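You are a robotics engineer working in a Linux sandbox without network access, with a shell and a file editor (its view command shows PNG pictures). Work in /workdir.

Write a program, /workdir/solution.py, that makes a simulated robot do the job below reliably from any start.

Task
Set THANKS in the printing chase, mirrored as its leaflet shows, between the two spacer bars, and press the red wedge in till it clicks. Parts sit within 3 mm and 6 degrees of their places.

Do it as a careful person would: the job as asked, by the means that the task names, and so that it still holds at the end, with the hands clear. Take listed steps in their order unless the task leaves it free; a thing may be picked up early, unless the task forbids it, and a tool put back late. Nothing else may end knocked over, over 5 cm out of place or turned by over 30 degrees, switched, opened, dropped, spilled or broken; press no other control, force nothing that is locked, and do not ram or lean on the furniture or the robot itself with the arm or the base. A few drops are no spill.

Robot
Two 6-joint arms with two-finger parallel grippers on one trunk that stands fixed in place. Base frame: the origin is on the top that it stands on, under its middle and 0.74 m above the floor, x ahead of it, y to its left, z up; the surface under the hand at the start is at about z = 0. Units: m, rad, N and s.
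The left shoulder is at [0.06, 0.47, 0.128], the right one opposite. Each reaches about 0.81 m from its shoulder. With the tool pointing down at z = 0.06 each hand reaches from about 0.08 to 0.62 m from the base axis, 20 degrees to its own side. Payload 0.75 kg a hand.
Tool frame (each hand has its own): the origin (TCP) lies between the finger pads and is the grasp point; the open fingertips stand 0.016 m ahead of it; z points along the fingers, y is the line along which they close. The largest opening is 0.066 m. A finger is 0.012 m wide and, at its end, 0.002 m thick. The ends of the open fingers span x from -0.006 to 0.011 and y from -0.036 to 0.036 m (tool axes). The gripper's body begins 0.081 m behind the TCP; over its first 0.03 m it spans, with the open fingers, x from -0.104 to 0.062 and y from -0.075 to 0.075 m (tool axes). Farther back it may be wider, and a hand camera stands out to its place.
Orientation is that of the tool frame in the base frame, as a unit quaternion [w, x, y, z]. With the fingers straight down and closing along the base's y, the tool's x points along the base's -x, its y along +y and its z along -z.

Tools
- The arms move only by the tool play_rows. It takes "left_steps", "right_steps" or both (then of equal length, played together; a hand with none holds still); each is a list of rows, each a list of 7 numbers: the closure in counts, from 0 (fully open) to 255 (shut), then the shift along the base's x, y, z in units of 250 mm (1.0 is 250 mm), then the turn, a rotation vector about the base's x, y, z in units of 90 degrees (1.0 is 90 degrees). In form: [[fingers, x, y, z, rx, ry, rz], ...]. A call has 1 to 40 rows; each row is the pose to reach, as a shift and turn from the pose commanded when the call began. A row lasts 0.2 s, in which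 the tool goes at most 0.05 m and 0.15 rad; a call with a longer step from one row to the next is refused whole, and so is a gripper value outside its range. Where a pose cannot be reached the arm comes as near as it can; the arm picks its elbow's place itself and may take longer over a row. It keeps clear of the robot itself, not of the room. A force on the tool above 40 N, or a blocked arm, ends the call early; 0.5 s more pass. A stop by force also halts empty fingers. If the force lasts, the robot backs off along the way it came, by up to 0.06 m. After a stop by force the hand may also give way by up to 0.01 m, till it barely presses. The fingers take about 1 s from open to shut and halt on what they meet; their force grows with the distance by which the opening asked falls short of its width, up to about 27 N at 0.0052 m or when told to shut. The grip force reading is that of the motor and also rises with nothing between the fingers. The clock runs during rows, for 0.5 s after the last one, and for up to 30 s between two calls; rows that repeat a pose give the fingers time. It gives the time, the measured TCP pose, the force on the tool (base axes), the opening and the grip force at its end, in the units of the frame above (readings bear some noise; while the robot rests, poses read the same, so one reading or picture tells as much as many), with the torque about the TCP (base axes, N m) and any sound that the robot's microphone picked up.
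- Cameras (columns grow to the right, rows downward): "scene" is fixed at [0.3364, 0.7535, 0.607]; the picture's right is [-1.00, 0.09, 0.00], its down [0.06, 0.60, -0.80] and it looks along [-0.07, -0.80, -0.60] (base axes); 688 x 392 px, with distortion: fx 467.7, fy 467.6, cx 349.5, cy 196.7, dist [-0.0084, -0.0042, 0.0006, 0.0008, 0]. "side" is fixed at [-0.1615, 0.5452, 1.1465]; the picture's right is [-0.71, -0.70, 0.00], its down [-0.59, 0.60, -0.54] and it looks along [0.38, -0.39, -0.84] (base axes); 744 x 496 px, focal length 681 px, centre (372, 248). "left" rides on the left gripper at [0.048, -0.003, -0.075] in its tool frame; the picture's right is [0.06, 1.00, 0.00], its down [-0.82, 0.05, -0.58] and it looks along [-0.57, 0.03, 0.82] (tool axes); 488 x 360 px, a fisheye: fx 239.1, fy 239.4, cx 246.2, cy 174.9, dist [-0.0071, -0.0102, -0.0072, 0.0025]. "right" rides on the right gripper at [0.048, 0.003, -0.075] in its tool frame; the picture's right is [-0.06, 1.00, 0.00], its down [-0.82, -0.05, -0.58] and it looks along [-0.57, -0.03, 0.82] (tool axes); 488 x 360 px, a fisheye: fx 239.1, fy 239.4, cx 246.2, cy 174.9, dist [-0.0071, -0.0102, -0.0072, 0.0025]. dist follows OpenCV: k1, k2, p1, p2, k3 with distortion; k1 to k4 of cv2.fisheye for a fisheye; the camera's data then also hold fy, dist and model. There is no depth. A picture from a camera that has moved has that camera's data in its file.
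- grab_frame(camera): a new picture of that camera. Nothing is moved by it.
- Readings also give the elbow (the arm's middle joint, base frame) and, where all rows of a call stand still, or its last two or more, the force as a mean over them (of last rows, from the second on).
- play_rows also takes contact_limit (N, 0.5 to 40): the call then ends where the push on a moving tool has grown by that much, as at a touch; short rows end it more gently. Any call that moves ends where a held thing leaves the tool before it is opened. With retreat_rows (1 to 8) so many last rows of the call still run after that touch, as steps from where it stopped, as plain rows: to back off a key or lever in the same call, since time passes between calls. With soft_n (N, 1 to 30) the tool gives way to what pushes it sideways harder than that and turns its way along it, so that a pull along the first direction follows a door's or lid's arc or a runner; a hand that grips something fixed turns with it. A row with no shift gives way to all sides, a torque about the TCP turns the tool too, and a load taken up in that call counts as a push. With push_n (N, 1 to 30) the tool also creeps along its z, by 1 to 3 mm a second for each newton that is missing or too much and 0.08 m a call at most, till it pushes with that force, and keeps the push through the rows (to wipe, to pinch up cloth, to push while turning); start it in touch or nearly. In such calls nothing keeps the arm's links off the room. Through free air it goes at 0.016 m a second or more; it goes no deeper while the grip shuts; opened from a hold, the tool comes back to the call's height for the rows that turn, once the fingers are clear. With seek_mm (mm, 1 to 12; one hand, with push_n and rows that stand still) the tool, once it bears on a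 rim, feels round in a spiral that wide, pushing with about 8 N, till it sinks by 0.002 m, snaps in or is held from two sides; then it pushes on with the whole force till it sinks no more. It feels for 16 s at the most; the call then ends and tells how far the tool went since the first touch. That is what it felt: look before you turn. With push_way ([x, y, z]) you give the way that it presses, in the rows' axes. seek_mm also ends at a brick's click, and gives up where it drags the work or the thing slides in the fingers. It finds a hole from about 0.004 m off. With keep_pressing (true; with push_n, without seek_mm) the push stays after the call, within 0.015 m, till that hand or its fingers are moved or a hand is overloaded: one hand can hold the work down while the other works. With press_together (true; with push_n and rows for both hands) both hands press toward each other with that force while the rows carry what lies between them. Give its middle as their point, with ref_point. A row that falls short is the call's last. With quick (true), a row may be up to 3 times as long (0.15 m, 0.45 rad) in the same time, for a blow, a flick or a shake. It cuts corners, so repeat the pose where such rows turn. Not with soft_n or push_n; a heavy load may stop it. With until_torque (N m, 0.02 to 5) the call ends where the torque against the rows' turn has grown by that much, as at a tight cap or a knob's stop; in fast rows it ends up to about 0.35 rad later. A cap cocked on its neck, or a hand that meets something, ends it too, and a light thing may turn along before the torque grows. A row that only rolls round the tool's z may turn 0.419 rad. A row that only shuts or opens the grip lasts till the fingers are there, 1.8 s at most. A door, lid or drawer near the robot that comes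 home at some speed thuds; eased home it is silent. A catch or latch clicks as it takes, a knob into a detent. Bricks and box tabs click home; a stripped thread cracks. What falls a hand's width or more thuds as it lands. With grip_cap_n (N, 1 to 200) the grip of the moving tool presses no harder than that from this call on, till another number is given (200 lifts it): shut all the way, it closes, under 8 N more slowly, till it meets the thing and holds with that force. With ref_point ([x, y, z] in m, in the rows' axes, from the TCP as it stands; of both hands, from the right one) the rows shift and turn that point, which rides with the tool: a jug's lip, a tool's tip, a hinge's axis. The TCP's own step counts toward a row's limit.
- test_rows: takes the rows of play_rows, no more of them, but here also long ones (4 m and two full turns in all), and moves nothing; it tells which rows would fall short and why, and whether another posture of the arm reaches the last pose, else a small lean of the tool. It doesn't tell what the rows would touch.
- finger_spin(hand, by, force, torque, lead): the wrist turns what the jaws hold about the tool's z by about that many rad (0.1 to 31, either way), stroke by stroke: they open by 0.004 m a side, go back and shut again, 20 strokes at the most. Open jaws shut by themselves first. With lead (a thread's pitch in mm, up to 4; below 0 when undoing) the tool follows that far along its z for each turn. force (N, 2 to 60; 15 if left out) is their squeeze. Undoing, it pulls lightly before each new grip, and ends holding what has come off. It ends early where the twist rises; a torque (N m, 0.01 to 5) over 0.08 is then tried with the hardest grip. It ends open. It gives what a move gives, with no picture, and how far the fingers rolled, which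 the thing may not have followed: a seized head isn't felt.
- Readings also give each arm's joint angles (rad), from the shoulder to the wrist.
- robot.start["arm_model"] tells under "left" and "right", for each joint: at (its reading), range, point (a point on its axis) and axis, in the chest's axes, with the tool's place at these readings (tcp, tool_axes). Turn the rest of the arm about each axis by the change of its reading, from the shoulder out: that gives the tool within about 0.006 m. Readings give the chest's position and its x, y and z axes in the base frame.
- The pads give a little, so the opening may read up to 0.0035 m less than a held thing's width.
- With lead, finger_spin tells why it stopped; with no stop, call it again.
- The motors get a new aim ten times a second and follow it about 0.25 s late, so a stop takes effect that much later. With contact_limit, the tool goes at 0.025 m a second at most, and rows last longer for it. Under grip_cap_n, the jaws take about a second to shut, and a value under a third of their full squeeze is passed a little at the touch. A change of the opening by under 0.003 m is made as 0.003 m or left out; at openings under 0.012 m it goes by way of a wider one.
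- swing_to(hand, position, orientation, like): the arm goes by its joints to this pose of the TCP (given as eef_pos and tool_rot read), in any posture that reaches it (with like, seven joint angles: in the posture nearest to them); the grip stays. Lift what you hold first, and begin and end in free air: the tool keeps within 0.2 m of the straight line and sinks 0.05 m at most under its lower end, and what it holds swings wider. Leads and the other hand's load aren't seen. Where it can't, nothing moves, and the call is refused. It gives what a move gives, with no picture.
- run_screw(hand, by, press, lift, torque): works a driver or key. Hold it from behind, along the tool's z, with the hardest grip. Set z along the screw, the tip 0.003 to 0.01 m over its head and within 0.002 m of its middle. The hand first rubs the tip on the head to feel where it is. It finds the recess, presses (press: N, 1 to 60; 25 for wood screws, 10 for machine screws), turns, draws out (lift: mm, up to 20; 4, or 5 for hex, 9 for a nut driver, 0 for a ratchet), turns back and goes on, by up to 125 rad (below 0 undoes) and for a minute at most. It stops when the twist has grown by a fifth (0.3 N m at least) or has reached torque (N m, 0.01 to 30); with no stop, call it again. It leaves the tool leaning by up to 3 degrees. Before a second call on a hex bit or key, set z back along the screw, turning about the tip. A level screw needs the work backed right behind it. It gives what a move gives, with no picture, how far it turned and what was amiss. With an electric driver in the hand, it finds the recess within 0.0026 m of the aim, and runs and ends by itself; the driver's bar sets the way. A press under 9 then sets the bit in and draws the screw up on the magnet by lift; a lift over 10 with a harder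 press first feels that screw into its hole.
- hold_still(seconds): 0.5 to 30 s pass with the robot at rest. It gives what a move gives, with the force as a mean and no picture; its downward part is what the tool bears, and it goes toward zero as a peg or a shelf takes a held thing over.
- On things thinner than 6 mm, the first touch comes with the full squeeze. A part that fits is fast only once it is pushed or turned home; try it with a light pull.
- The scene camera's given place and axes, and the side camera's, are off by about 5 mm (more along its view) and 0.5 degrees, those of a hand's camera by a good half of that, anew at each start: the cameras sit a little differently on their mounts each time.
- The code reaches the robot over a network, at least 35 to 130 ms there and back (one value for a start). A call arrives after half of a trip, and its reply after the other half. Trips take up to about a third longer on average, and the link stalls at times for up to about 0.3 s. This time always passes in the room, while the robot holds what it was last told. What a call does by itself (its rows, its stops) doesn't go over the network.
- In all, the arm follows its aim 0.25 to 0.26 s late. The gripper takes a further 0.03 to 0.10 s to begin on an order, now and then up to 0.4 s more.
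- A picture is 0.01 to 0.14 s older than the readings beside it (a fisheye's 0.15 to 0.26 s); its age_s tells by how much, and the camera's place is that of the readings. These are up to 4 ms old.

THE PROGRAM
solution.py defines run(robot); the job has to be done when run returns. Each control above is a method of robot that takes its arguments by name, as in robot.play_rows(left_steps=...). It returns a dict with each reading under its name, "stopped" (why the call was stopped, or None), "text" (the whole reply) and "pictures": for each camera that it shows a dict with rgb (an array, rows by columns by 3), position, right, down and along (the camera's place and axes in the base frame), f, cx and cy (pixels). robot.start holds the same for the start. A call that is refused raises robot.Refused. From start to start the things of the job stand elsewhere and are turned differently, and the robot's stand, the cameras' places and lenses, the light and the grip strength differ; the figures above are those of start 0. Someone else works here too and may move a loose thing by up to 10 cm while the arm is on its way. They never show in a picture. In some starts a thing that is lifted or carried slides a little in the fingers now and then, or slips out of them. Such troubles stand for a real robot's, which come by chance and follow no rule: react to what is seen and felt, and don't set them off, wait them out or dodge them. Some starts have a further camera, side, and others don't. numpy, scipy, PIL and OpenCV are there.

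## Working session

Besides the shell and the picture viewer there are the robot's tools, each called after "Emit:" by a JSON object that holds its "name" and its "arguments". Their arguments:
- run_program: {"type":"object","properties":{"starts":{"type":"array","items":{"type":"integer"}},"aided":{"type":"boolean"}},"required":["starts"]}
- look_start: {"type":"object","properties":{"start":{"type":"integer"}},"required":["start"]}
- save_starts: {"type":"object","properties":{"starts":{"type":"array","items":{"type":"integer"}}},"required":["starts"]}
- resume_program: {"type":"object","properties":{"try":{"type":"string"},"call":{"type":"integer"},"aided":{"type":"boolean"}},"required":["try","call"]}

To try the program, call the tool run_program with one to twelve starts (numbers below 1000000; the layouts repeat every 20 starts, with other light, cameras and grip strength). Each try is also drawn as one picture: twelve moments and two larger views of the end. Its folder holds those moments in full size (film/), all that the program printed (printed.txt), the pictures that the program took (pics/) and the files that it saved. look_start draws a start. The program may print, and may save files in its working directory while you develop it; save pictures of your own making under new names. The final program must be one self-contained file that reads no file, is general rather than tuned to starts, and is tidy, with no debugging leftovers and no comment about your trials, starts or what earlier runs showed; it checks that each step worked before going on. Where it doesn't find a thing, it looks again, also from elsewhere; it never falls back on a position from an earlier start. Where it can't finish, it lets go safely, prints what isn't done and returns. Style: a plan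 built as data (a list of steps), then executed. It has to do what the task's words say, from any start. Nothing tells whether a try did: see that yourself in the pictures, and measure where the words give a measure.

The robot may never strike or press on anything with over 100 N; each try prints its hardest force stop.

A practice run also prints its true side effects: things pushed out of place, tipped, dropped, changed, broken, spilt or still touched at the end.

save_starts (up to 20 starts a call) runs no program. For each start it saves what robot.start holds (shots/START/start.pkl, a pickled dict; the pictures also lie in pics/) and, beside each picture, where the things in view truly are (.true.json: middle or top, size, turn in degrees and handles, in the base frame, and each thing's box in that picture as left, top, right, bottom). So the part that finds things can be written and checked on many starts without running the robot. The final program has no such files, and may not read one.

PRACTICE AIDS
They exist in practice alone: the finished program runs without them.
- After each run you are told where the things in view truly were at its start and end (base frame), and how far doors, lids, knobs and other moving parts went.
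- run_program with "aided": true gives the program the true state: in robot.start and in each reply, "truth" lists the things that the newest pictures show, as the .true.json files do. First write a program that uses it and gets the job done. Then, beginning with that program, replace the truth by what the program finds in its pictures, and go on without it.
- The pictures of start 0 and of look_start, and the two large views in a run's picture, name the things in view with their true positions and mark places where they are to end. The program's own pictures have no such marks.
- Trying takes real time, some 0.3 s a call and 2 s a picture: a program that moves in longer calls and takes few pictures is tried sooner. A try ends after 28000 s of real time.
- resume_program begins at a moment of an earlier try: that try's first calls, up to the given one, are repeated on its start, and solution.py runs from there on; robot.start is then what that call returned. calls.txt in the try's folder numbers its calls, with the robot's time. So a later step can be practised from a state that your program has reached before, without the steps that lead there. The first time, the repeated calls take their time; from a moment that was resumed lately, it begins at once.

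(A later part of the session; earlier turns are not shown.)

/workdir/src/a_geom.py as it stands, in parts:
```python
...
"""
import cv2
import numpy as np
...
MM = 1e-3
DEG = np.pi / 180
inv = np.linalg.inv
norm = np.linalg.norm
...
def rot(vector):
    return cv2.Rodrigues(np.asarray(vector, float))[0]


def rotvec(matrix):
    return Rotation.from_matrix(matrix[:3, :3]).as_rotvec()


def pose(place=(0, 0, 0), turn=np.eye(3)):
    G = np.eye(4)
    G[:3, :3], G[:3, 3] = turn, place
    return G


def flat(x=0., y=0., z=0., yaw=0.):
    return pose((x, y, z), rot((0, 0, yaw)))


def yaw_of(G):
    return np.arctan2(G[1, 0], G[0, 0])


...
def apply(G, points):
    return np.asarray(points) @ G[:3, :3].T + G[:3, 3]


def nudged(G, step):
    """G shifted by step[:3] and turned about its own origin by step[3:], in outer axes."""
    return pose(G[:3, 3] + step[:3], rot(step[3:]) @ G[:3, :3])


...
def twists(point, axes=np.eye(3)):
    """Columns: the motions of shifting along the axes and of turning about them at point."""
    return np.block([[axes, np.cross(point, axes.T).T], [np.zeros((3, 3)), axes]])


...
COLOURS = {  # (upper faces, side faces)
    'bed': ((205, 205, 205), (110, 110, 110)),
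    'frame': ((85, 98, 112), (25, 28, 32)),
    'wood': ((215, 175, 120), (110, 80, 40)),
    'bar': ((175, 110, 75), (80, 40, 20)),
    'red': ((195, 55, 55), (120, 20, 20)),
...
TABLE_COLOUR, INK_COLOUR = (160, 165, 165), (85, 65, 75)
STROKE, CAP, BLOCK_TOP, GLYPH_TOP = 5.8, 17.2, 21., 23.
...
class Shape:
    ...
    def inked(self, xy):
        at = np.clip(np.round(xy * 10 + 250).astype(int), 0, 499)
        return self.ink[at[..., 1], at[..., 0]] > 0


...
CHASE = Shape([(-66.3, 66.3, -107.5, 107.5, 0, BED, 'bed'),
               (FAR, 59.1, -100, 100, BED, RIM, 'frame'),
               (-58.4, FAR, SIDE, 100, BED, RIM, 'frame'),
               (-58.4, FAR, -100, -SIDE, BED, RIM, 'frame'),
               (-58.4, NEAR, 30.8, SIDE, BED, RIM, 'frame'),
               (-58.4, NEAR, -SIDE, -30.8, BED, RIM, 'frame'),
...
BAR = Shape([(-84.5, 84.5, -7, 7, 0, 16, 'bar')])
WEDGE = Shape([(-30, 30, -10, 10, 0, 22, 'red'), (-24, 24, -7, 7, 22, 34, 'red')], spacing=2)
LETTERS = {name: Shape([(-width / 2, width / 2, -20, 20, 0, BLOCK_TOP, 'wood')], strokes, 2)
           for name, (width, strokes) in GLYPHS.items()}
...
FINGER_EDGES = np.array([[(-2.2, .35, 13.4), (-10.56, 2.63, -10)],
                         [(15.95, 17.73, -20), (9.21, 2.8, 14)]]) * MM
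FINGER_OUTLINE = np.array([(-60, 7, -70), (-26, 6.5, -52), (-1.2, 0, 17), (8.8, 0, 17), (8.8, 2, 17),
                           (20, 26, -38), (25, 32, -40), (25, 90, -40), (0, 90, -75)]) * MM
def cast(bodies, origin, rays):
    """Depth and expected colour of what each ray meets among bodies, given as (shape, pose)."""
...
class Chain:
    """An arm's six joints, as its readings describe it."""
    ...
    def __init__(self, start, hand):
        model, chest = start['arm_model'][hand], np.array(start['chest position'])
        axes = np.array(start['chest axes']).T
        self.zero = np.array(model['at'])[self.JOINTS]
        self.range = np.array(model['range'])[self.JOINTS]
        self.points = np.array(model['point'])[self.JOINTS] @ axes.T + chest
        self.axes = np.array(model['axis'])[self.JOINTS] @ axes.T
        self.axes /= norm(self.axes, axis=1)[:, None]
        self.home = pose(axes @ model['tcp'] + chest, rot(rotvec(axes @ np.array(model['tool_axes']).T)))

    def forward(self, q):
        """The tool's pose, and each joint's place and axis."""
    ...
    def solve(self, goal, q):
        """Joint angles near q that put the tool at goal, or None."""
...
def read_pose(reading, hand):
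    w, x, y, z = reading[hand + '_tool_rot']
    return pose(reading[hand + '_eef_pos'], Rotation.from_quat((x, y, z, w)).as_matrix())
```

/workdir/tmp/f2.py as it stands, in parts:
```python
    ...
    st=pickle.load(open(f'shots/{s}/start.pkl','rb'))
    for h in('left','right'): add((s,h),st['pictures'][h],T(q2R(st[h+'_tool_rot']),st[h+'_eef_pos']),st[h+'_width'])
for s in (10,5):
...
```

```bash
cd /workdir; cat > src/b_view.py <<'E'
# ---------------------------------------------------------------- pictures

class View:
    """One fisheye picture of a hand's camera, with the arm's joints and opening at the time."""

    def __init__(self, picture, hand, q, width, mount):
        self.hand, self.q, self.width = hand, q, width
        self.focus, self.centre = np.array([picture['f'], picture['fy']]), np.array([picture['cx'], picture['cy']])
        self.bend = np.r_[picture['dist'][::-1], 1]
        image = cv2.GaussianBlur(picture['rgb'].astype(np.float32), (0, 0), .6)
        hidden = np.ones(image.shape[:2], np.uint8)
        cv2.circle(hidden[1:-1, 1:-1], tuple(int(c) for c in self.centre), 252, 0, -1)
        ends = zip(FINGER_OUTLINE, np.roll(FINGER_OUTLINE, -1, 0))
        outline = np.vstack([np.linspace(a, b, 8) for a, b in ends]) + (0, width / 2, 0)
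        for side in (1, -1):
            cv2.fillPoly(hidden, [np.round(self.project(mount, outline * (1, side, 1))).astype(np.int32)], 1)
        self.hidden = cv2.dilate(hidden, np.ones((5, 5), np.uint8))
        seen = image[self.hidden == 0]
        seen = seen[(seen.max(1) > 40) & (seen.max(1) < 250)]
        cast_colour = np.median(seen / seen.mean(1, keepdims=True), 0)
        self.image = image / cast_colour

    def project(self, camera, points):
        v = (points - camera[:3, 3]) @ camera[:3, :3]
        radius = norm(v[..., :2], axis=-1, keepdims=True) + 1e-12
        angle = np.arctan2(radius, v[..., 2:])
        return self.centre + self.focus * v[..., :2] / radius * angle * np.polyval(self.bend, angle ** 2)

    def rays(self, camera, pixels):
        way = (pixels - self.centre) / self.focus
        angle = bent = norm(way, axis=-1, keepdims=True) + 1e-12
        for _ in range(6):
            angle = bent / np.polyval(self.bend, angle ** 2)
        return np.concatenate([np.sin(angle) * way / bent, np.cos(angle)], -1) @ camera[:3, :3].T

    def sample(self, pixels):
        """Colours at these pixels (an array of rows, columns, 2) and whether they are hidden."""
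        pixels = pixels.astype(np.float32)
        return (cv2.remap(self.image, pixels, None, cv2.INTER_LINEAR, borderMode=cv2.BORDER_REPLICATE),
                cv2.remap(self.hidden, pixels, None, cv2.INTER_NEAREST, borderValue=1) > 0)

    def normals(self, camera, points, ways):
        pixels = self.project(camera, points)
        along = self.project(camera, points + 1e-4 * ways) - pixels
        length = norm(along, axis=1, keepdims=True) + 1e-12
        return pixels, along[:, ::-1] * (1, -1) / length, length[:, 0]

    def edges(self, pixels, normals, change, reach, masked=True):
        """Search along each normal for the given change of colour: where it is, and a weight."""
        t = np.arange(-reach - 1., reach + 2.)
        lines = pixels[:, None] + t[:, None] * normals[:, None]
        beside = 1.2 * normals[:, None, ::-1] * (1, -1)
        colours, hidden = self.sample(lines)
        colours = (colours + self.sample(lines + beside)[0] + self.sample(lines - beside)[0]) / 3
        slope = np.diff((colours * change[:, None]).sum(2) / norm(change, axis=1)[:, None])
        before, here, after = slope[:, :-2], slope[:, 1:-1], slope[:, 2:]
        peaks = (here >= before) & (here > after) & ~(masked & (hidden[:, 1:-2] | hidden[:, 2:-1]))
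        t = t[1:-2] + .5
        merit = np.where(peaks, here, 0) * np.exp(-.5 * (t / (.8 * reach)) ** 2)
        at = np.arange(len(pixels)), merit.argmax(1)
        bend = np.minimum(before[at] - 2 * here[at] + after[at], -1e-6)
        shift = t[at[1]] + np.clip(.5 * (before[at] - after[at]) / bend, -.5, .5)
        weight = np.clip(here[at] / 12, 0, 1) * (here[at] > 3) * (merit[at] > 0)
        return pixels + shift[:, None] * normals, weight

    def match(self, camera, shape, G, bodies, reach):
        """The visible edge points of a shape at pose G: (points, found pixels, normals, weights)."""
        eye, local = camera[:3, 3], shape.points.copy()
        raised = shape.outs.any(1)
        local[raised & ((shape.outs * (apply(inv(G), eye) - local)).sum(1) > 0), 2] = BLOCK_TOP * MM
        points = apply(G, local)
        pixels, normals, length = self.normals(camera, points, shape.ways @ G[:3, :3].T)
        use = ~self.sample(pixels[None])[1][0] & (length > .03)
        local, points, pixels, normals, raised = (a[use] for a in (local, points, pixels, normals, raised))
        across = pixels[:, None] + np.array([-2.5, -.15, .15, 2.5])[:, None] * normals[:, None]
        depth, colour = cast(bodies, eye, self.rays(camera, across.reshape(-1, 2)))
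        depth, colour = depth.reshape(-1, 4)[:, 1:3] - norm(points - eye, axis=1)[:, None], colour.reshape(-1, 4, 3)
        # Beside a coloured part the ground may be light or dark: only its hue is relied on.
        own = np.nan_to_num(np.fmax(colour[:, 1], colour[:, 2]))
        ground = np.where(own[:, :1] - own[:, 2:] > 20, own.mean(1, keepdims=True), TABLE_COLOUR)
        changes = np.diff(np.where(np.isnan(colour), ground[:, None], colour), axis=1)
        size, change = norm(changes, axis=2), changes[:, 1]
        good = (np.abs(depth).min(1) < MM) & (size[:, 1] > 40) & (size[:, 1] >= .99 * size.max(1))
        outward = self.project(camera, points + 1e-4 * shape.outs[use] @ G[:3, :3].T) - pixels
        ink_to_wood = np.sign((outward * normals).sum(1))[:, None] * np.subtract(COLOURS['wood'][0], INK_COLOUR)
        change = np.where(raised[:, None], ink_to_wood, change)
        good = np.where(raised, depth.min(1) > -MM, good)
        if good.sum() < 8:
            return None
        found, weight = self.edges(pixels[good], normals[good], change[good], reach)
        return local[good], found, normals[good], weight

    def match_fingers(self, mount, reach):
        """Like match, for the dark fingers before a lighter ground, in the tool's axes."""
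        points = np.vstack([np.linspace(a, b, 20) for a, b in FINGER_EDGES]) + (0, self.width / 2, 0)
        ways = np.repeat(FINGER_EDGES[:, 1] - FINGER_EDGES[:, 0], 20, 0) * 30
        points, ways = np.vstack([points, points * (1, -1, 1)]), np.vstack([-ways, ways * (1, -1, 1)])
        pixels, normals, _ = self.normals(mount, points, ways)
        found, weight = self.edges(pixels, normals, np.ones((len(points), 3)), reach, masked=False)
        inside = self.sample((found - 3 * normals)[None])[0][0].mean(1)
        return points, found, normals, weight * (inside < np.percentile(inside, 25) * 2 + 15)

    def search(self, camera, shape, height, tint, yaws, count=1, cell=1.5 * MM):
        """The best places of a shape whose top is at this height, as (score, level pose)."""
        eye = camera[:3, 3]
        span = min(1.3 * (eye[2] - height), .24)
        steps = np.arange(-span, span, cell)
        middle = eye[:2] + camera[:2, 2] * (eye[2] - height) * .5
        xy = np.stack(np.meshgrid(steps, steps, indexing='ij'), -1) + middle
        colours, hidden = self.sample(self.project(camera, np.dstack([xy, np.full(xy.shape[:2], height)])))
        plan = colours @ np.float32(tint)
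        plan = np.where(hidden, 0, plan - np.median(plan[~hidden])).astype(np.float32)
        best, best_yaw = np.zeros(plan.shape), np.zeros(plan.shape)
        for yaw in yaws:
            stencil, area = stencil_of(shape, tint, yaw, cell)
            mean, square, product = (cv2.filter2D(a, -1, b, borderType=cv2.BORDER_CONSTANT)
                                     for a, b in ((plan, area), (plan * plan, area), (plan, stencil)))
            score = product / np.sqrt(np.maximum(square - mean * mean, 0) + 7 ** 2)
            best_yaw[score > best] = yaw
            best = np.maximum(best, score)
        hits = []
        for _ in range(count):
            at = np.unravel_index(best.argmax(), best.shape)
            G = flat(*xy[at], height - shape.high[2], best_yaw[at])
            hits.append((best[at], G))
            around = np.abs((xy - xy[at]) @ G[:2, :2]) < shape.high[:2] * 1.5 + 3 * MM
            best[around.all(2)] = 0
        return hits


@functools.cache
def stencil_of(shape, tint, yaw, cell):
    """How a shape looks from above, scaled for a correlation, and the area that counts."""
    n = int((norm(shape.high[:2]) + 5 * MM) / cell)
    steps = np.arange(-n, n + 1) * cell
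    xy = np.stack(np.meshgrid(steps, steps, indexing='ij'), -1) @ rot((0, 0, yaw))[:2, :2]
    rays = np.c_[xy.reshape(-1, 2), np.full(xy[..., 0].size, -5.)]
    colour = cast([(shape, pose())], np.array([0, 0, 5.]), rays / norm(rays, axis=1)[:, None])[1]
    colour = np.where(np.isnan(colour), TABLE_COLOUR, colour).reshape(*xy.shape[:2], 3)
    colour[shape.inked(xy / MM)] = INK_COLOUR
    look = cv2.GaussianBlur(colour @ tint, (0, 0), .6)
    area = (np.abs(xy) < shape.high[:2] + 4 * MM).all(2) * 1.
    area /= area.sum()
    look -= (look * area).sum()
    return np.float32(look * area / np.sqrt((look * look * area).sum())), np.float32(area)


# ---------------------------------------------------------------- what is known of the world

class Part:
    """A thing, what it is on ('table', 'chase' or a hand; None if unknown) and its pose there."""

    def __init__(self, name, shape, on=None):
        self.name, self.shape, self.on, self.local = name, shape, on, pose()


class World:
    """A Kalman filter over the arms' errors and the chase's place, and the parts' poses.

    Each arm has six joint offsets, six sags under load, six errors of its camera's mount
    and six small errors of the tool's pose that fade as the arm moves on.
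    """
    FIRST = {'left': 0, 'right': 24}
    OFFSET, SAG, MOUNT, FADING = (np.arange(6) + 6 * k for k in range(4))
    PLACE = np.arange(48, 51)
    FADING_SPREAD = np.repeat([.8 * MM, .25 * DEG], 3)
    ARM_SPREAD = np.r_[np.array([1.2, 1.8, 2, 2, 2.2, 3.5]) * DEG, 1e-4, .003, .004, .01, .01, 1e-4,
                       2.8 * MM, 1.6 * MM, 3.6 * MM, [.003] * 3, FADING_SPREAD]

    def __init__(self, start):
        self.chains = {hand: Chain(start, hand) for hand in self.FIRST}
        self.mounts, self.last_q = {}, {hand: np.zeros(6) for hand in self.FIRST}
        for hand in self.FIRST:
            picture = start['pictures'][hand]
            turn = rot(rotvec(np.array([picture['right'], picture['down'], picture['along']]).T))
            self.mounts[hand] = inv(read_pose(start, hand)) @ pose(picture['position'], turn)
        self.x = np.zeros(51)
        self.P = np.diag(np.r_[self.ARM_SPREAD, self.ARM_SPREAD, .3, .3, .5] ** 2)
        self.chase = Part('chase', CHASE)
        self.parts = ([Part(name, shape) for name, shape in LETTERS.items()]
                      + [Part('bar', BAR), Part('bar', BAR), Part('wedge', WEDGE)])

    def mount(self, hand, x=None):
        return nudged(self.mounts[hand], (self.x if x is None else x)[self.FIRST[hand] + self.MOUNT])

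    def frame(self, on, q=None, x=None):
        """The true pose of the table, the chase or a hand at joints q, and its motion with the state."""
        x, J = self.x if x is None else x, np.zeros((6, len(self.x)))
        if on == 'table':
            return pose(), J
        if on == 'chase':
            G = flat(*x[self.PLACE[:2]], 0, x[self.PLACE[2]])
            J[:, self.PLACE] = twists(G[:3, 3])[:, [0, 1, 5]]
            return G, J
        first, load = self.FIRST[on], self.chains[on].load(q)
        G, points, axes = self.chains[on].forward(q + x[first + self.OFFSET] + x[first + self.SAG] * load)
        J[:, first + self.OFFSET] = np.vstack([np.cross(points, axes).T, axes.T])
        J[:, first + self.SAG] = J[:, first + self.OFFSET] * load
        J[:, first + self.FADING] = twists(G[:3, 3])
        return nudged(G, x[first + self.FADING]), J

    def joints_for(self, hand, goal, q):
        """The joint readings at which the tool is truly at goal, or None."""
        first, chain = self.FIRST[hand], self.chains[hand]
        true = chain.solve(nudged(goal, -self.x[first + self.FADING]), q + self.x[first + self.OFFSET])
        if true is None:
            return None
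        q = true - self.x[first + self.OFFSET]
        for _ in range(2):
            q = true - self.x[first + self.OFFSET] - self.x[first + self.SAG] * chain.load(q)
        return q

    def where(self, part, q=None):
        return self.frame(part.on, q)[0] @ part.local

    def camera(self, view, x=None):
        G, J = self.frame(view.hand, view.q, x)
        C = G @ self.mount(view.hand, x)
        J[:, self.FIRST[view.hand] + self.MOUNT] = twists(C[:3, 3], G[:3, :3])
        return C, J

    def advance(self, view):
        """Let the fading errors and the chase's place grow less certain before a new picture."""
        keep = .97 * np.exp(-norm(view.q - self.last_q[view.hand]) / .8)
        self.last_q[view.hand] = view.q
        at = self.FIRST[view.hand] + self.FADING
        self.x[at] *= keep
        self.P[at] *= keep
        self.P[:, at] *= keep
        self.P[at, at] += (1 - keep ** 2) * self.FADING_SPREAD ** 2
        self.unsettle_chase(.2 * MM)

    def unsettle_chase(self, distance):
        self.P[self.PLACE, self.PLACE] += (distance * np.array([1, 1, 8])) ** 2

    def fit(self, view, spreads, reaches=(8, 5, 3, 3), seed=None, fingers=False):
        """Fit the state, and the parts given with their spreads, to a picture; nothing is kept yet.

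        seed is a pose of the chase to start from, where the state's own would be too far off.
        """
        parts, n = list(spreads), len(self.x)
        prior = np.zeros((n + 6 * len(parts),) * 2)
        prior[:n, :n] = inv(self.P)
        prior[n:, n:] = np.diag(np.concatenate([[]] + [spreads[part] for part in parts]) ** -2.)
        known = [p for p in self.parts + [self.chase] if p.on in ('table', 'chase', view.hand)]
        others = [p for p in known if p not in spreads]
        z, matches, errors = np.zeros(len(prior)), {}, {}
        for reach in ((0,) if seed is not None else ()) + tuple(reaches):
            for step in range(3):
                x = self.x + z[:n]
                C, J_camera = self.camera(view, x)
                frames = {on: self.frame(on, view.q, x) for on in ('table', 'chase', view.hand)}
                poses = {p: nudged(frames[p.on][0] @ p.local, own) for p, own in zip(parts, z[n:].reshape(-1, 6))}
                if step == 0 and reach == 0:
                    pixels, normals, _ = view.normals(C, apply(seed, CHASE.points), CHASE.ways @ seed[:3, :3].T)
                    matches = {self.chase: (CHASE.points, pixels, normals, np.full(len(pixels), .01))}
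                elif step == 0:
                    bodies = ([(p.shape, G) for p, G in poses.items()]
                              + [(p.shape, frames[p.on][0] @ p.local) for p in others])
                    matches = {p: view.match(C, p.shape, G, bodies, reach) for p, G in poses.items()}
                    matches[None] = view.match_fingers(self.mount(view.hand, x), reach) if fingers else None
                    matches = {p: found for p, found in matches.items() if found}
                H, b = prior.copy(), prior @ z
                for part, (local, found, normals, weight) in matches.items():
                    G, J_frame = frames[part.on if part else view.hand]
                    points = apply(poses.get(part, G), local)
                    pixels = view.project(C, points)
                    errors[part] = ((pixels - found) * normals).sum(1)
                    slope = np.array([((view.project(C, points + e) - pixels) * normals).sum(1)
                                      for e in 1e-6 * np.eye(3)]).T / 1e-6
                    slope = np.c_[slope, np.cross(points, slope)]
                    motion = np.zeros((6, len(z)))
                    motion[:, :n] = J_frame - J_camera
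                    if part:
                        motion[:, n + 6 * parts.index(part) + np.arange(6)] = twists(poses[part][:3, 3])
                    scale = max(.5, reach / 3 / (1 + step)) if reach else 1e3
                    slope_w = slope.T * (weight / (1 + (errors[part] / scale) ** 2))
                    H += motion.T @ (slope_w @ slope) @ motion
                    b += motion.T @ (slope_w @ errors[part])
                z -= np.linalg.solve(H, b)
        x = self.x + z[:n]
        frames = {p: self.frame(p.on, view.q, x)[0] for p in parts}
        return Fit(x, inv(H)[:n, :n],
                   {p: inv(frames[p]) @ nudged(frames[p] @ p.local, own) for p, own in zip(parts, z[n:].reshape(-1, 6))},
                   {p: ((np.abs(errors[p]) < 1) & (found[3] > 0)).mean() for p, found in matches.items()},
                   matches)


Fit = collections.namedtuple('Fit', 'x P poses quality matches')


E
sed -i 's/^import cv2$/import collections\nimport functools\n\nimport cv2/' src/a_geom.py
cat > dev/off.py <<'E'
import sys,pickle,time
exec(open('/workdir/src/a_geom.py').read()+open('/workdir/src/b_view.py').read())
np.set_printoptions(precision=3,suppress=True,linewidth=170)
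def mkview(W,e):
    h=e['cam']; r=e['read']; q=W.chains[h].solve(read_pose(r,h),np.array(r[h+'_joint angles'])[Chain.JOINTS])
    return View(e['pic'],h,q,r[h+'_width'],W.mount(h))
def drawfit(W,view,f,sc=2):
    im=cv2.resize(view.image[:,:,::-1].clip(0,255).astype(np.uint8),None,fx=sc,fy=sc,interpolation=cv2.INTER_CUBIC); C=W.camera(view,f.x)[0]
    for p,(loc,found,n,w) in f.matches.items():
        G=W.frame(p.on,view.q,f.x)[0]@f.poses[p] if p else W.frame(view.hand,view.q,f.x)[0]
        uv=view.project(C,apply(G,loc)); r=((uv-found)*n).sum(1)
        for u,rr,ww in zip(uv,r,w): cv2.circle(im,tuple(np.round((u+.5)*sc-.5).astype(int).tolist()),1,(0,255,0) if abs(rr)<1 and ww>0 else (0,0,255),-1)
    return im
def mont(ims,n=2,name='/workdir/tmp/a.png'):
    ims=list(ims)
    while len(ims)%n: ims.append(ims[0]*0)
    cv2.imwrite(name,np.vstack([np.hstack(ims[i:i+n]) for i in range(0,len(ims),n)]))
E
cat > tmp/o1.py <<'E'
exec(open('/workdir/dev/off.py').read())
s=int(sys.argv[1]); st=pickle.load(open(f'shots/{s}/start.pkl','rb')); log=pickle.load(open(f'runs/007_start{s}/log.pkl','rb'))
W=World(st); ims=[]; FIX=np.full(6,1e-6); W.chase.on='chase'
def keep(f): W.x,W.P=f.x,f.P; [setattr(p,'local',G) for p,G in f.poses.items()]
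for i,e in enumerate(log):
    t=time.time(); v=mkview(W,e); W.advance(v)
    if i in (0,19):
        f=W.fit(v,{},(16,12,8,4,3),fingers=True); keep(f); v=mkview(W,e); print('mount',W.x[W.FIRST[v.hand]+W.MOUNT]*1e3,f.quality)
        C=W.camera(v)[0]; hits=[v.search(C,CHASE,z,(.33,.33,.33),tuple(np.arange(-8,9,4)*DEG),cell=2*MM)[0] for z in (.005,.02,.035)]; print([h[0] for h in hits]); seed=max(hits,key=lambda h:h[0])[1]
        if i==0: W.x[W.PLACE]=seed[0,3],seed[1,3],yaw_of(seed)
        f=W.fit(v,{W.chase:FIX},(12,8,5,3,3),seed=seed,fingers=True)
    elif e['name']=='chase': f=W.fit(v,{W.chase:FIX},fingers=True)
    else:
        C=W.camera(v)[0]; hits=[]
        if i<19:
            for p in W.parts[:8]: hits+=[(s_,p,G) for s_,G in v.search(C,p.shape,.027,(.6,.4,-1),tuple(np.arange(-90,90 if p.name in 'HNS' else 270,10)*DEG))]
        else:
            hits+=[(s_,p,G) for p,(s_,G) in zip(W.parts[8:10],v.search(C,BAR,.02,(1,0,-1),tuple(np.arange(-90,90,4)*DEG),2))]
            hits+=[(s_,W.parts[10],G) for s_,G in v.search(C,WEDGE,.03,(1,-.5,-.5),tuple(np.arange(-90,90,10)*DEG))]
        hits.sort(key=lambda h:-h[0]); print('   ',' '.join('%s %.2f (%.0f %.0f %.0f)'%(p.name,s_,G[0,3]*1e3,G[1,3]*1e3,yaw_of(G)/DEG) for s_,p,G in hits))
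        sp={}
        for s_,p,G in hits:
            if s_>.7 and all(norm(G[:2,3]-o.local[:2,3])>.015 for o in sp):
                p.on='table'; p.local=G; p.local[2,3]=.004; sp[p]=np.r_[.01,.01,.002,.005,.005,.2]
        f=W.fit(v,sp)
    keep(f); ims.append(drawfit(W,v,f))
    print(i,e['name'],'%.1fs'%(time.time()-t),' '.join('%s %.2f (%.1f %.1f %.1f %.1f)'%(p.name,q,*W.where(p)[:3,3]*1e3,yaw_of(W.where(p))/DEG) for p,q in f.quality.items() if p))
print(W.x[:24]*1e3,W.x[24:]*1e3)
mont([ims[int(a)] for a in sys.argv[2:]])
E
python tmp/o1.py 10 0 2 4 26
```

```text
mount [-5.944  1.59   3.548 -0.222  0.205 -1.635] {None: np.float64(0.95)}
[np.float64(0.6181150078773499), np.float64(0.7027655243873596), np.float64(0.5094709396362305)]
0 chase 0.3s chase 0.98 (334.7 -33.8 -0.0 -3.3)
1 chase 0.1s chase 0.93 (335.1 -34.5 0.0 -3.3)
2 chase 0.1s chase 0.86 (340.5 -35.7 0.0 0.5)
    H 0.79 (334 221 -90) S 0.75 (333 282 -90) K 0.74 (264 281 -80) A 0.71 (402 284 -90) R 0.64 (336 162 -90) E 0.58 (333 282 -90) N 0.55 (334 222 -90) T 0.54 (336 165 -90)
3 s 1.1s H 0.88 (334.5 220.2 4.1 -85.6) S 0.85 (333.3 281.3 2.8 -89.5) K 0.78 (261.9 280.4 4.7 -85.7) A 0.72 (405.1 283.1 3.3 -85.1)
    K 0.81 (262 281 -90) E 0.80 (263 221 -90) T 0.71 (265 161 -90) S 0.64 (332 282 -90) H 0.63 (263 225 -90) R 0.53 (334 162 -90) A 0.50 (265 162 100) N 0.44 (262 279 -90)
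4 k 1.0s K 0.82 (262.4 280.2 4.0 -85.3) E 0.78 (263.6 218.8 3.6 -92.5) T 0.87 (265.0 158.3 3.7 -86.7)
    N 0.79 (407 222 -90) H 0.73 (336 220 -80) K 0.63 (407 223 -90) E 0.52 (416 217 180) T 0.50 (285 220 100) R 0.50 (407 225 -90) A 0.50 (407 226 80) S 0.42 (336 220 60)
5 n 0.9s N 1.00 (407.1 222.0 3.4 -90.7) H 0.89 (335.5 220.4 4.8 -85.5)
    A 0.79 (404 284 -90) S 0.71 (334 282 -90) N 0.71 (406 224 -90) H 0.61 (406 224 -90) K 0.57 (406 225 -90) T 0.52 (293 279 -170) E 0.48 (359 284 0) R 0.48 (404 285 -90)
6 a 0.9s A 0.76 (404.8 284.0 3.9 -86.1) S 0.86 (331.5 281.6 1.9 -90.7) N 0.86 (405.9 222.0 3.7 -90.8)
    H 0.75 (335 220 -80) R 0.74 (337 160 -90) E 0.67 (265 220 -90) N 0.60 (406 223 -90) T 0.54 (337 166 -80) K 0.53 (337 162 -90) A 0.47 (406 228 80) S 0.46 (335 225 -80)
7 h 0.9s H 0.96 (335.6 220.8 4.1 -85.3) R 0.74 (337.1 159.7 4.1 -93.0)
    T 0.81 (266 159 -90) R 0.62 (338 160 -90) K 0.57 (268 156 -80) H 0.53 (337 217 -70) S 0.53 (266 159 -80) E 0.52 (266 160 -80) A 0.50 (266 157 90) N 0.48 (335 219 -80)
8 t 0.9s T 0.96 (266.4 157.7 4.6 -86.4)
    R 0.83 (337 161 -90) T 0.76 (267 159 -80) K 0.54 (337 159 -90) A 0.51 (273 159 90) H 0.51 (337 165 -90) S 0.50 (268 159 -80) E 0.49 (250 158 180) N 0.42 (406 222 -90)
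9 r 0.9s R 0.87 (337.3 160.1 4.6 -92.4) T 0.94 (265.1 157.9 3.3 -86.3)
    E 0.80 (264 220 -90) T 0.79 (266 159 -90) H 0.68 (335 222 -90) K 0.55 (266 163 90) S 0.53 (266 160 -80) A 0.52 (266 162 100) R 0.49 (264 219 -90) N 0.48 (333 220 80)
10 e 0.9s E 0.99 (264.6 219.2 4.1 -92.6) T 0.93 (266.0 158.0 4.1 -86.5)
    S 0.77 (334 282 -90) K 0.75 (264 282 -90) E 0.62 (265 222 -90) T 0.53 (345 177 10) H 0.50 (346 232 0) A 0.46 (267 283 80) N 0.44 (265 280 -90) R 0.42 (343 226 180)
11 s 0.9s S 1.00 (333.6 281.9 2.0 -90.9) K 0.82 (263.1 281.0 4.9 -86.3)
    K 0.80 (263 280 -90) T 0.54 (265 285 100) E 0.52 (278 166 -90) A 0.47 (265 282 80) H 0.47 (320 231 10) S 0.45 (263 285 -80) N 0.45 (263 280 -90) R 0.43 (274 175 180)
12 k 0.9s K 0.75 (263.8 280.5 5.0 -85.8)
    A 0.76 (406 283 -90) N 0.76 (407 223 -90) H 0.72 (338 221 -90) R 0.56 (340 161 -90) E 0.56 (280 269 180) K 0.55 (407 224 -90) T 0.51 (292 164 120) S 0.41 (292 164 -60)
13 n 0.9s A 0.81 (405.7 284.5 3.6 -86.9) N 1.00 (407.2 222.6 3.1 -90.6) H 0.95 (335.8 220.9 4.3 -85.5)
    A 0.81 (406 284 -90) S 0.69 (334 282 -90) H 0.65 (337 222 -80) T 0.57 (293 278 180) K 0.55 (338 279 -90) E 0.50 (347 282 -90) N 0.46 (338 222 -80) R 0.46 (346 284 90)
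14 a 0.8s A 0.87 (405.1 284.0 3.7 -86.5)
    H 0.77 (336 221 -90) S 0.70 (335 280 -90) E 0.68 (266 220 -90) T 0.67 (267 160 -80) N 0.57 (336 221 -90) K 0.53 (273 161 -50) R 0.48 (335 278 90) A 0.47 (269 163 110)
15 h 0.8s H 0.99 (336.1 220.7 4.2 -85.7)
    T 0.84 (267 158 -90) E 0.71 (265 218 -90) K 0.57 (268 155 -80) A 0.56 (264 272 110) S 0.54 (268 158 -80) H 0.51 (253 267 0) N 0.45 (265 278 -90) R 0.44 (265 275 90)
16 t 0.9s T 0.99 (266.8 157.5 4.2 -86.7) E 0.90 (265.1 219.2 3.9 -92.9)
    R 0.81 (338 160 -90) T 0.78 (266 158 -90) H 0.75 (337 221 -90) E 0.54 (290 278 30) N 0.53 (337 220 -90) K 0.51 (340 215 -120) A 0.49 (337 214 -90) S 0.45 (337 220 60)
17 r 0.9s R 0.87 (338.0 159.5 5.0 -93.0) T 0.94 (266.3 158.0 4.5 -86.8) H 0.90 (336.5 220.8 4.5 -85.9)
    E 0.81 (265 219 -90) K 0.72 (264 279 -90) H 0.56 (265 223 -90) T 0.53 (264 283 -90) S 0.51 (265 219 80) N 0.49 (264 279 -90) R 0.47 (274 157 180) A 0.45 (264 274 40)
18 e 0.9s E 0.95 (264.7 218.8 4.0 -92.7) K 0.73 (263.1 280.6 3.1 -85.9)
mount [ 4.012 -1.156 -5.259  1.078 -0.08  -0.7  ] {None: np.float64(0.95)}
[np.float64(0.6709369421005249), np.float64(0.6702487468719482), np.float64(0.45783719420433044)]
19 chase 0.2s chase 1.00 (340.2 -36.2 0.0 0.2)
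20 chase 0.1s chase 0.96 (340.2 -36.2 0.0 0.2)
21 chase 0.1s chase 0.86 (340.2 -36.4 0.0 0.4)
    wedge 0.89 (356 -324 0) bar 0.49 (396 -231 -2) bar 0.44 (330 -276 -2)
22 wedge 0.6s wedge 0.56 (355.8 -324.6 2.5 -2.8)
    wedge 0.79 (366 -326 0) bar 0.47 (371 -233 -2) bar 0.37 (438 -282 -2)
23 wedge 0.3s wedge 0.44 (364.8 -327.1 1.3 -3.3)
    wedge 0.82 (356 -325 0) bar 0.62 (357 -276 -2) bar 0.45 (297 -417 2)
24 wedge 0.4s wedge 0.44 (354.5 -323.3 2.4 -3.4)
    wedge 0.72 (346 -316 -10) bar 0.49 (365 -277 -2) bar 0.29 (362 -416 2)
25 wedge 0.3s wedge 0.24 (349.5 -320.9 3.2 -11.1)
    wedge 0.74 (354 -323 0) bar 0.69 (345 -227 -2) bar 0.49 (323 -273 -2)
26 wedge 0.4s wedge 0.69 (355.6 -322.0 1.4 -3.0)
    wedge 0.74 (356 -306 0) bar 0.47 (324 -412 6) bar 0.33 (355 -286 2)
27 wedge 0.3s wedge 0.31 (357.5 -293.2 1.9 -1.6)
    wedge 0.81 (354 -324 0) bar 0.58 (363 -275 -2) bar 0.41 (381 -227 -2)
28 wedge 0.4s wedge 0.63 (355.2 -322.6 3.0 -3.5)
    wedge 0.83 (376 -304 0) bar 0.38 (352 -261 -2) bar 0.25 (373 -453 -18)
29 wedge 0.3s wedge 0.25 (377.0 -299.8 4.8 -2.6)
    wedge 0.91 (354 -324 0) bar 0.54 (369 -276 -2) bar 0.47 (300 -223 -2)
30 wedge 0.4s wedge 0.72 (356.0 -324.6 2.6 -3.4)
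    wedge 0.84 (357 -323 0) bar 0.38 (354 -273 -6) bar 0.37 (360 -219 -2)
31 wedge 0.3s wedge 0.54 (356.0 -323.8 6.6 -3.5)
    wedge 0.85 (354 -324 0) bar 0.54 (373 -276 -2) bar 0.46 (377 -228 -2)
32 wedge 0.4s wedge 0.83 (356.9 -326.3 1.3 -3.4)
    wedge 0.73 (365 -336 -10) bar 0.51 (400 -231 -2) bar 0.49 (339 -276 -2)
33 wedge 0.3s wedge 0.68 (360.6 -330.8 3.1 -4.1)
    wedge 0.75 (353 -326 -10) bar 0.71 (361 -277 -2) bar 0.44 (342 -475 2)
34 wedge 0.4s wedge 0.83 (354.3 -326.8 2.8 -3.5) bar 0.95 (359.4 -276.3 5.9 -3.3)
    wedge 0.76 (309 -264 0) bar 0.70 (353 -277 -2) bar 0.29 (256 -258 86)
35 wedge 0.3s wedge 0.30 (310.4 -262.9 4.3 -3.7)
[  0.616   8.665  -6.499 -38.656  33.811  64.605   0.     -0.331  -0.632   0.005   0.078   0.     -6.077   1.28    3.625  -2.896   1.766  -3.225   0.028   0.036  -0.019
  -3.039   1.723  -0.028] [  5.161  -4.138 -27.895 -25.504  45.879 -40.849   0.      3.628  -3.217  -2.995  -2.253   0.      4.388  -1.004  -5.103   2.589  -4.891  -0.176   0.     -0.014  -0.046
  -0.242  -0.166   0.016 339.786 -36.6     0.496]
```

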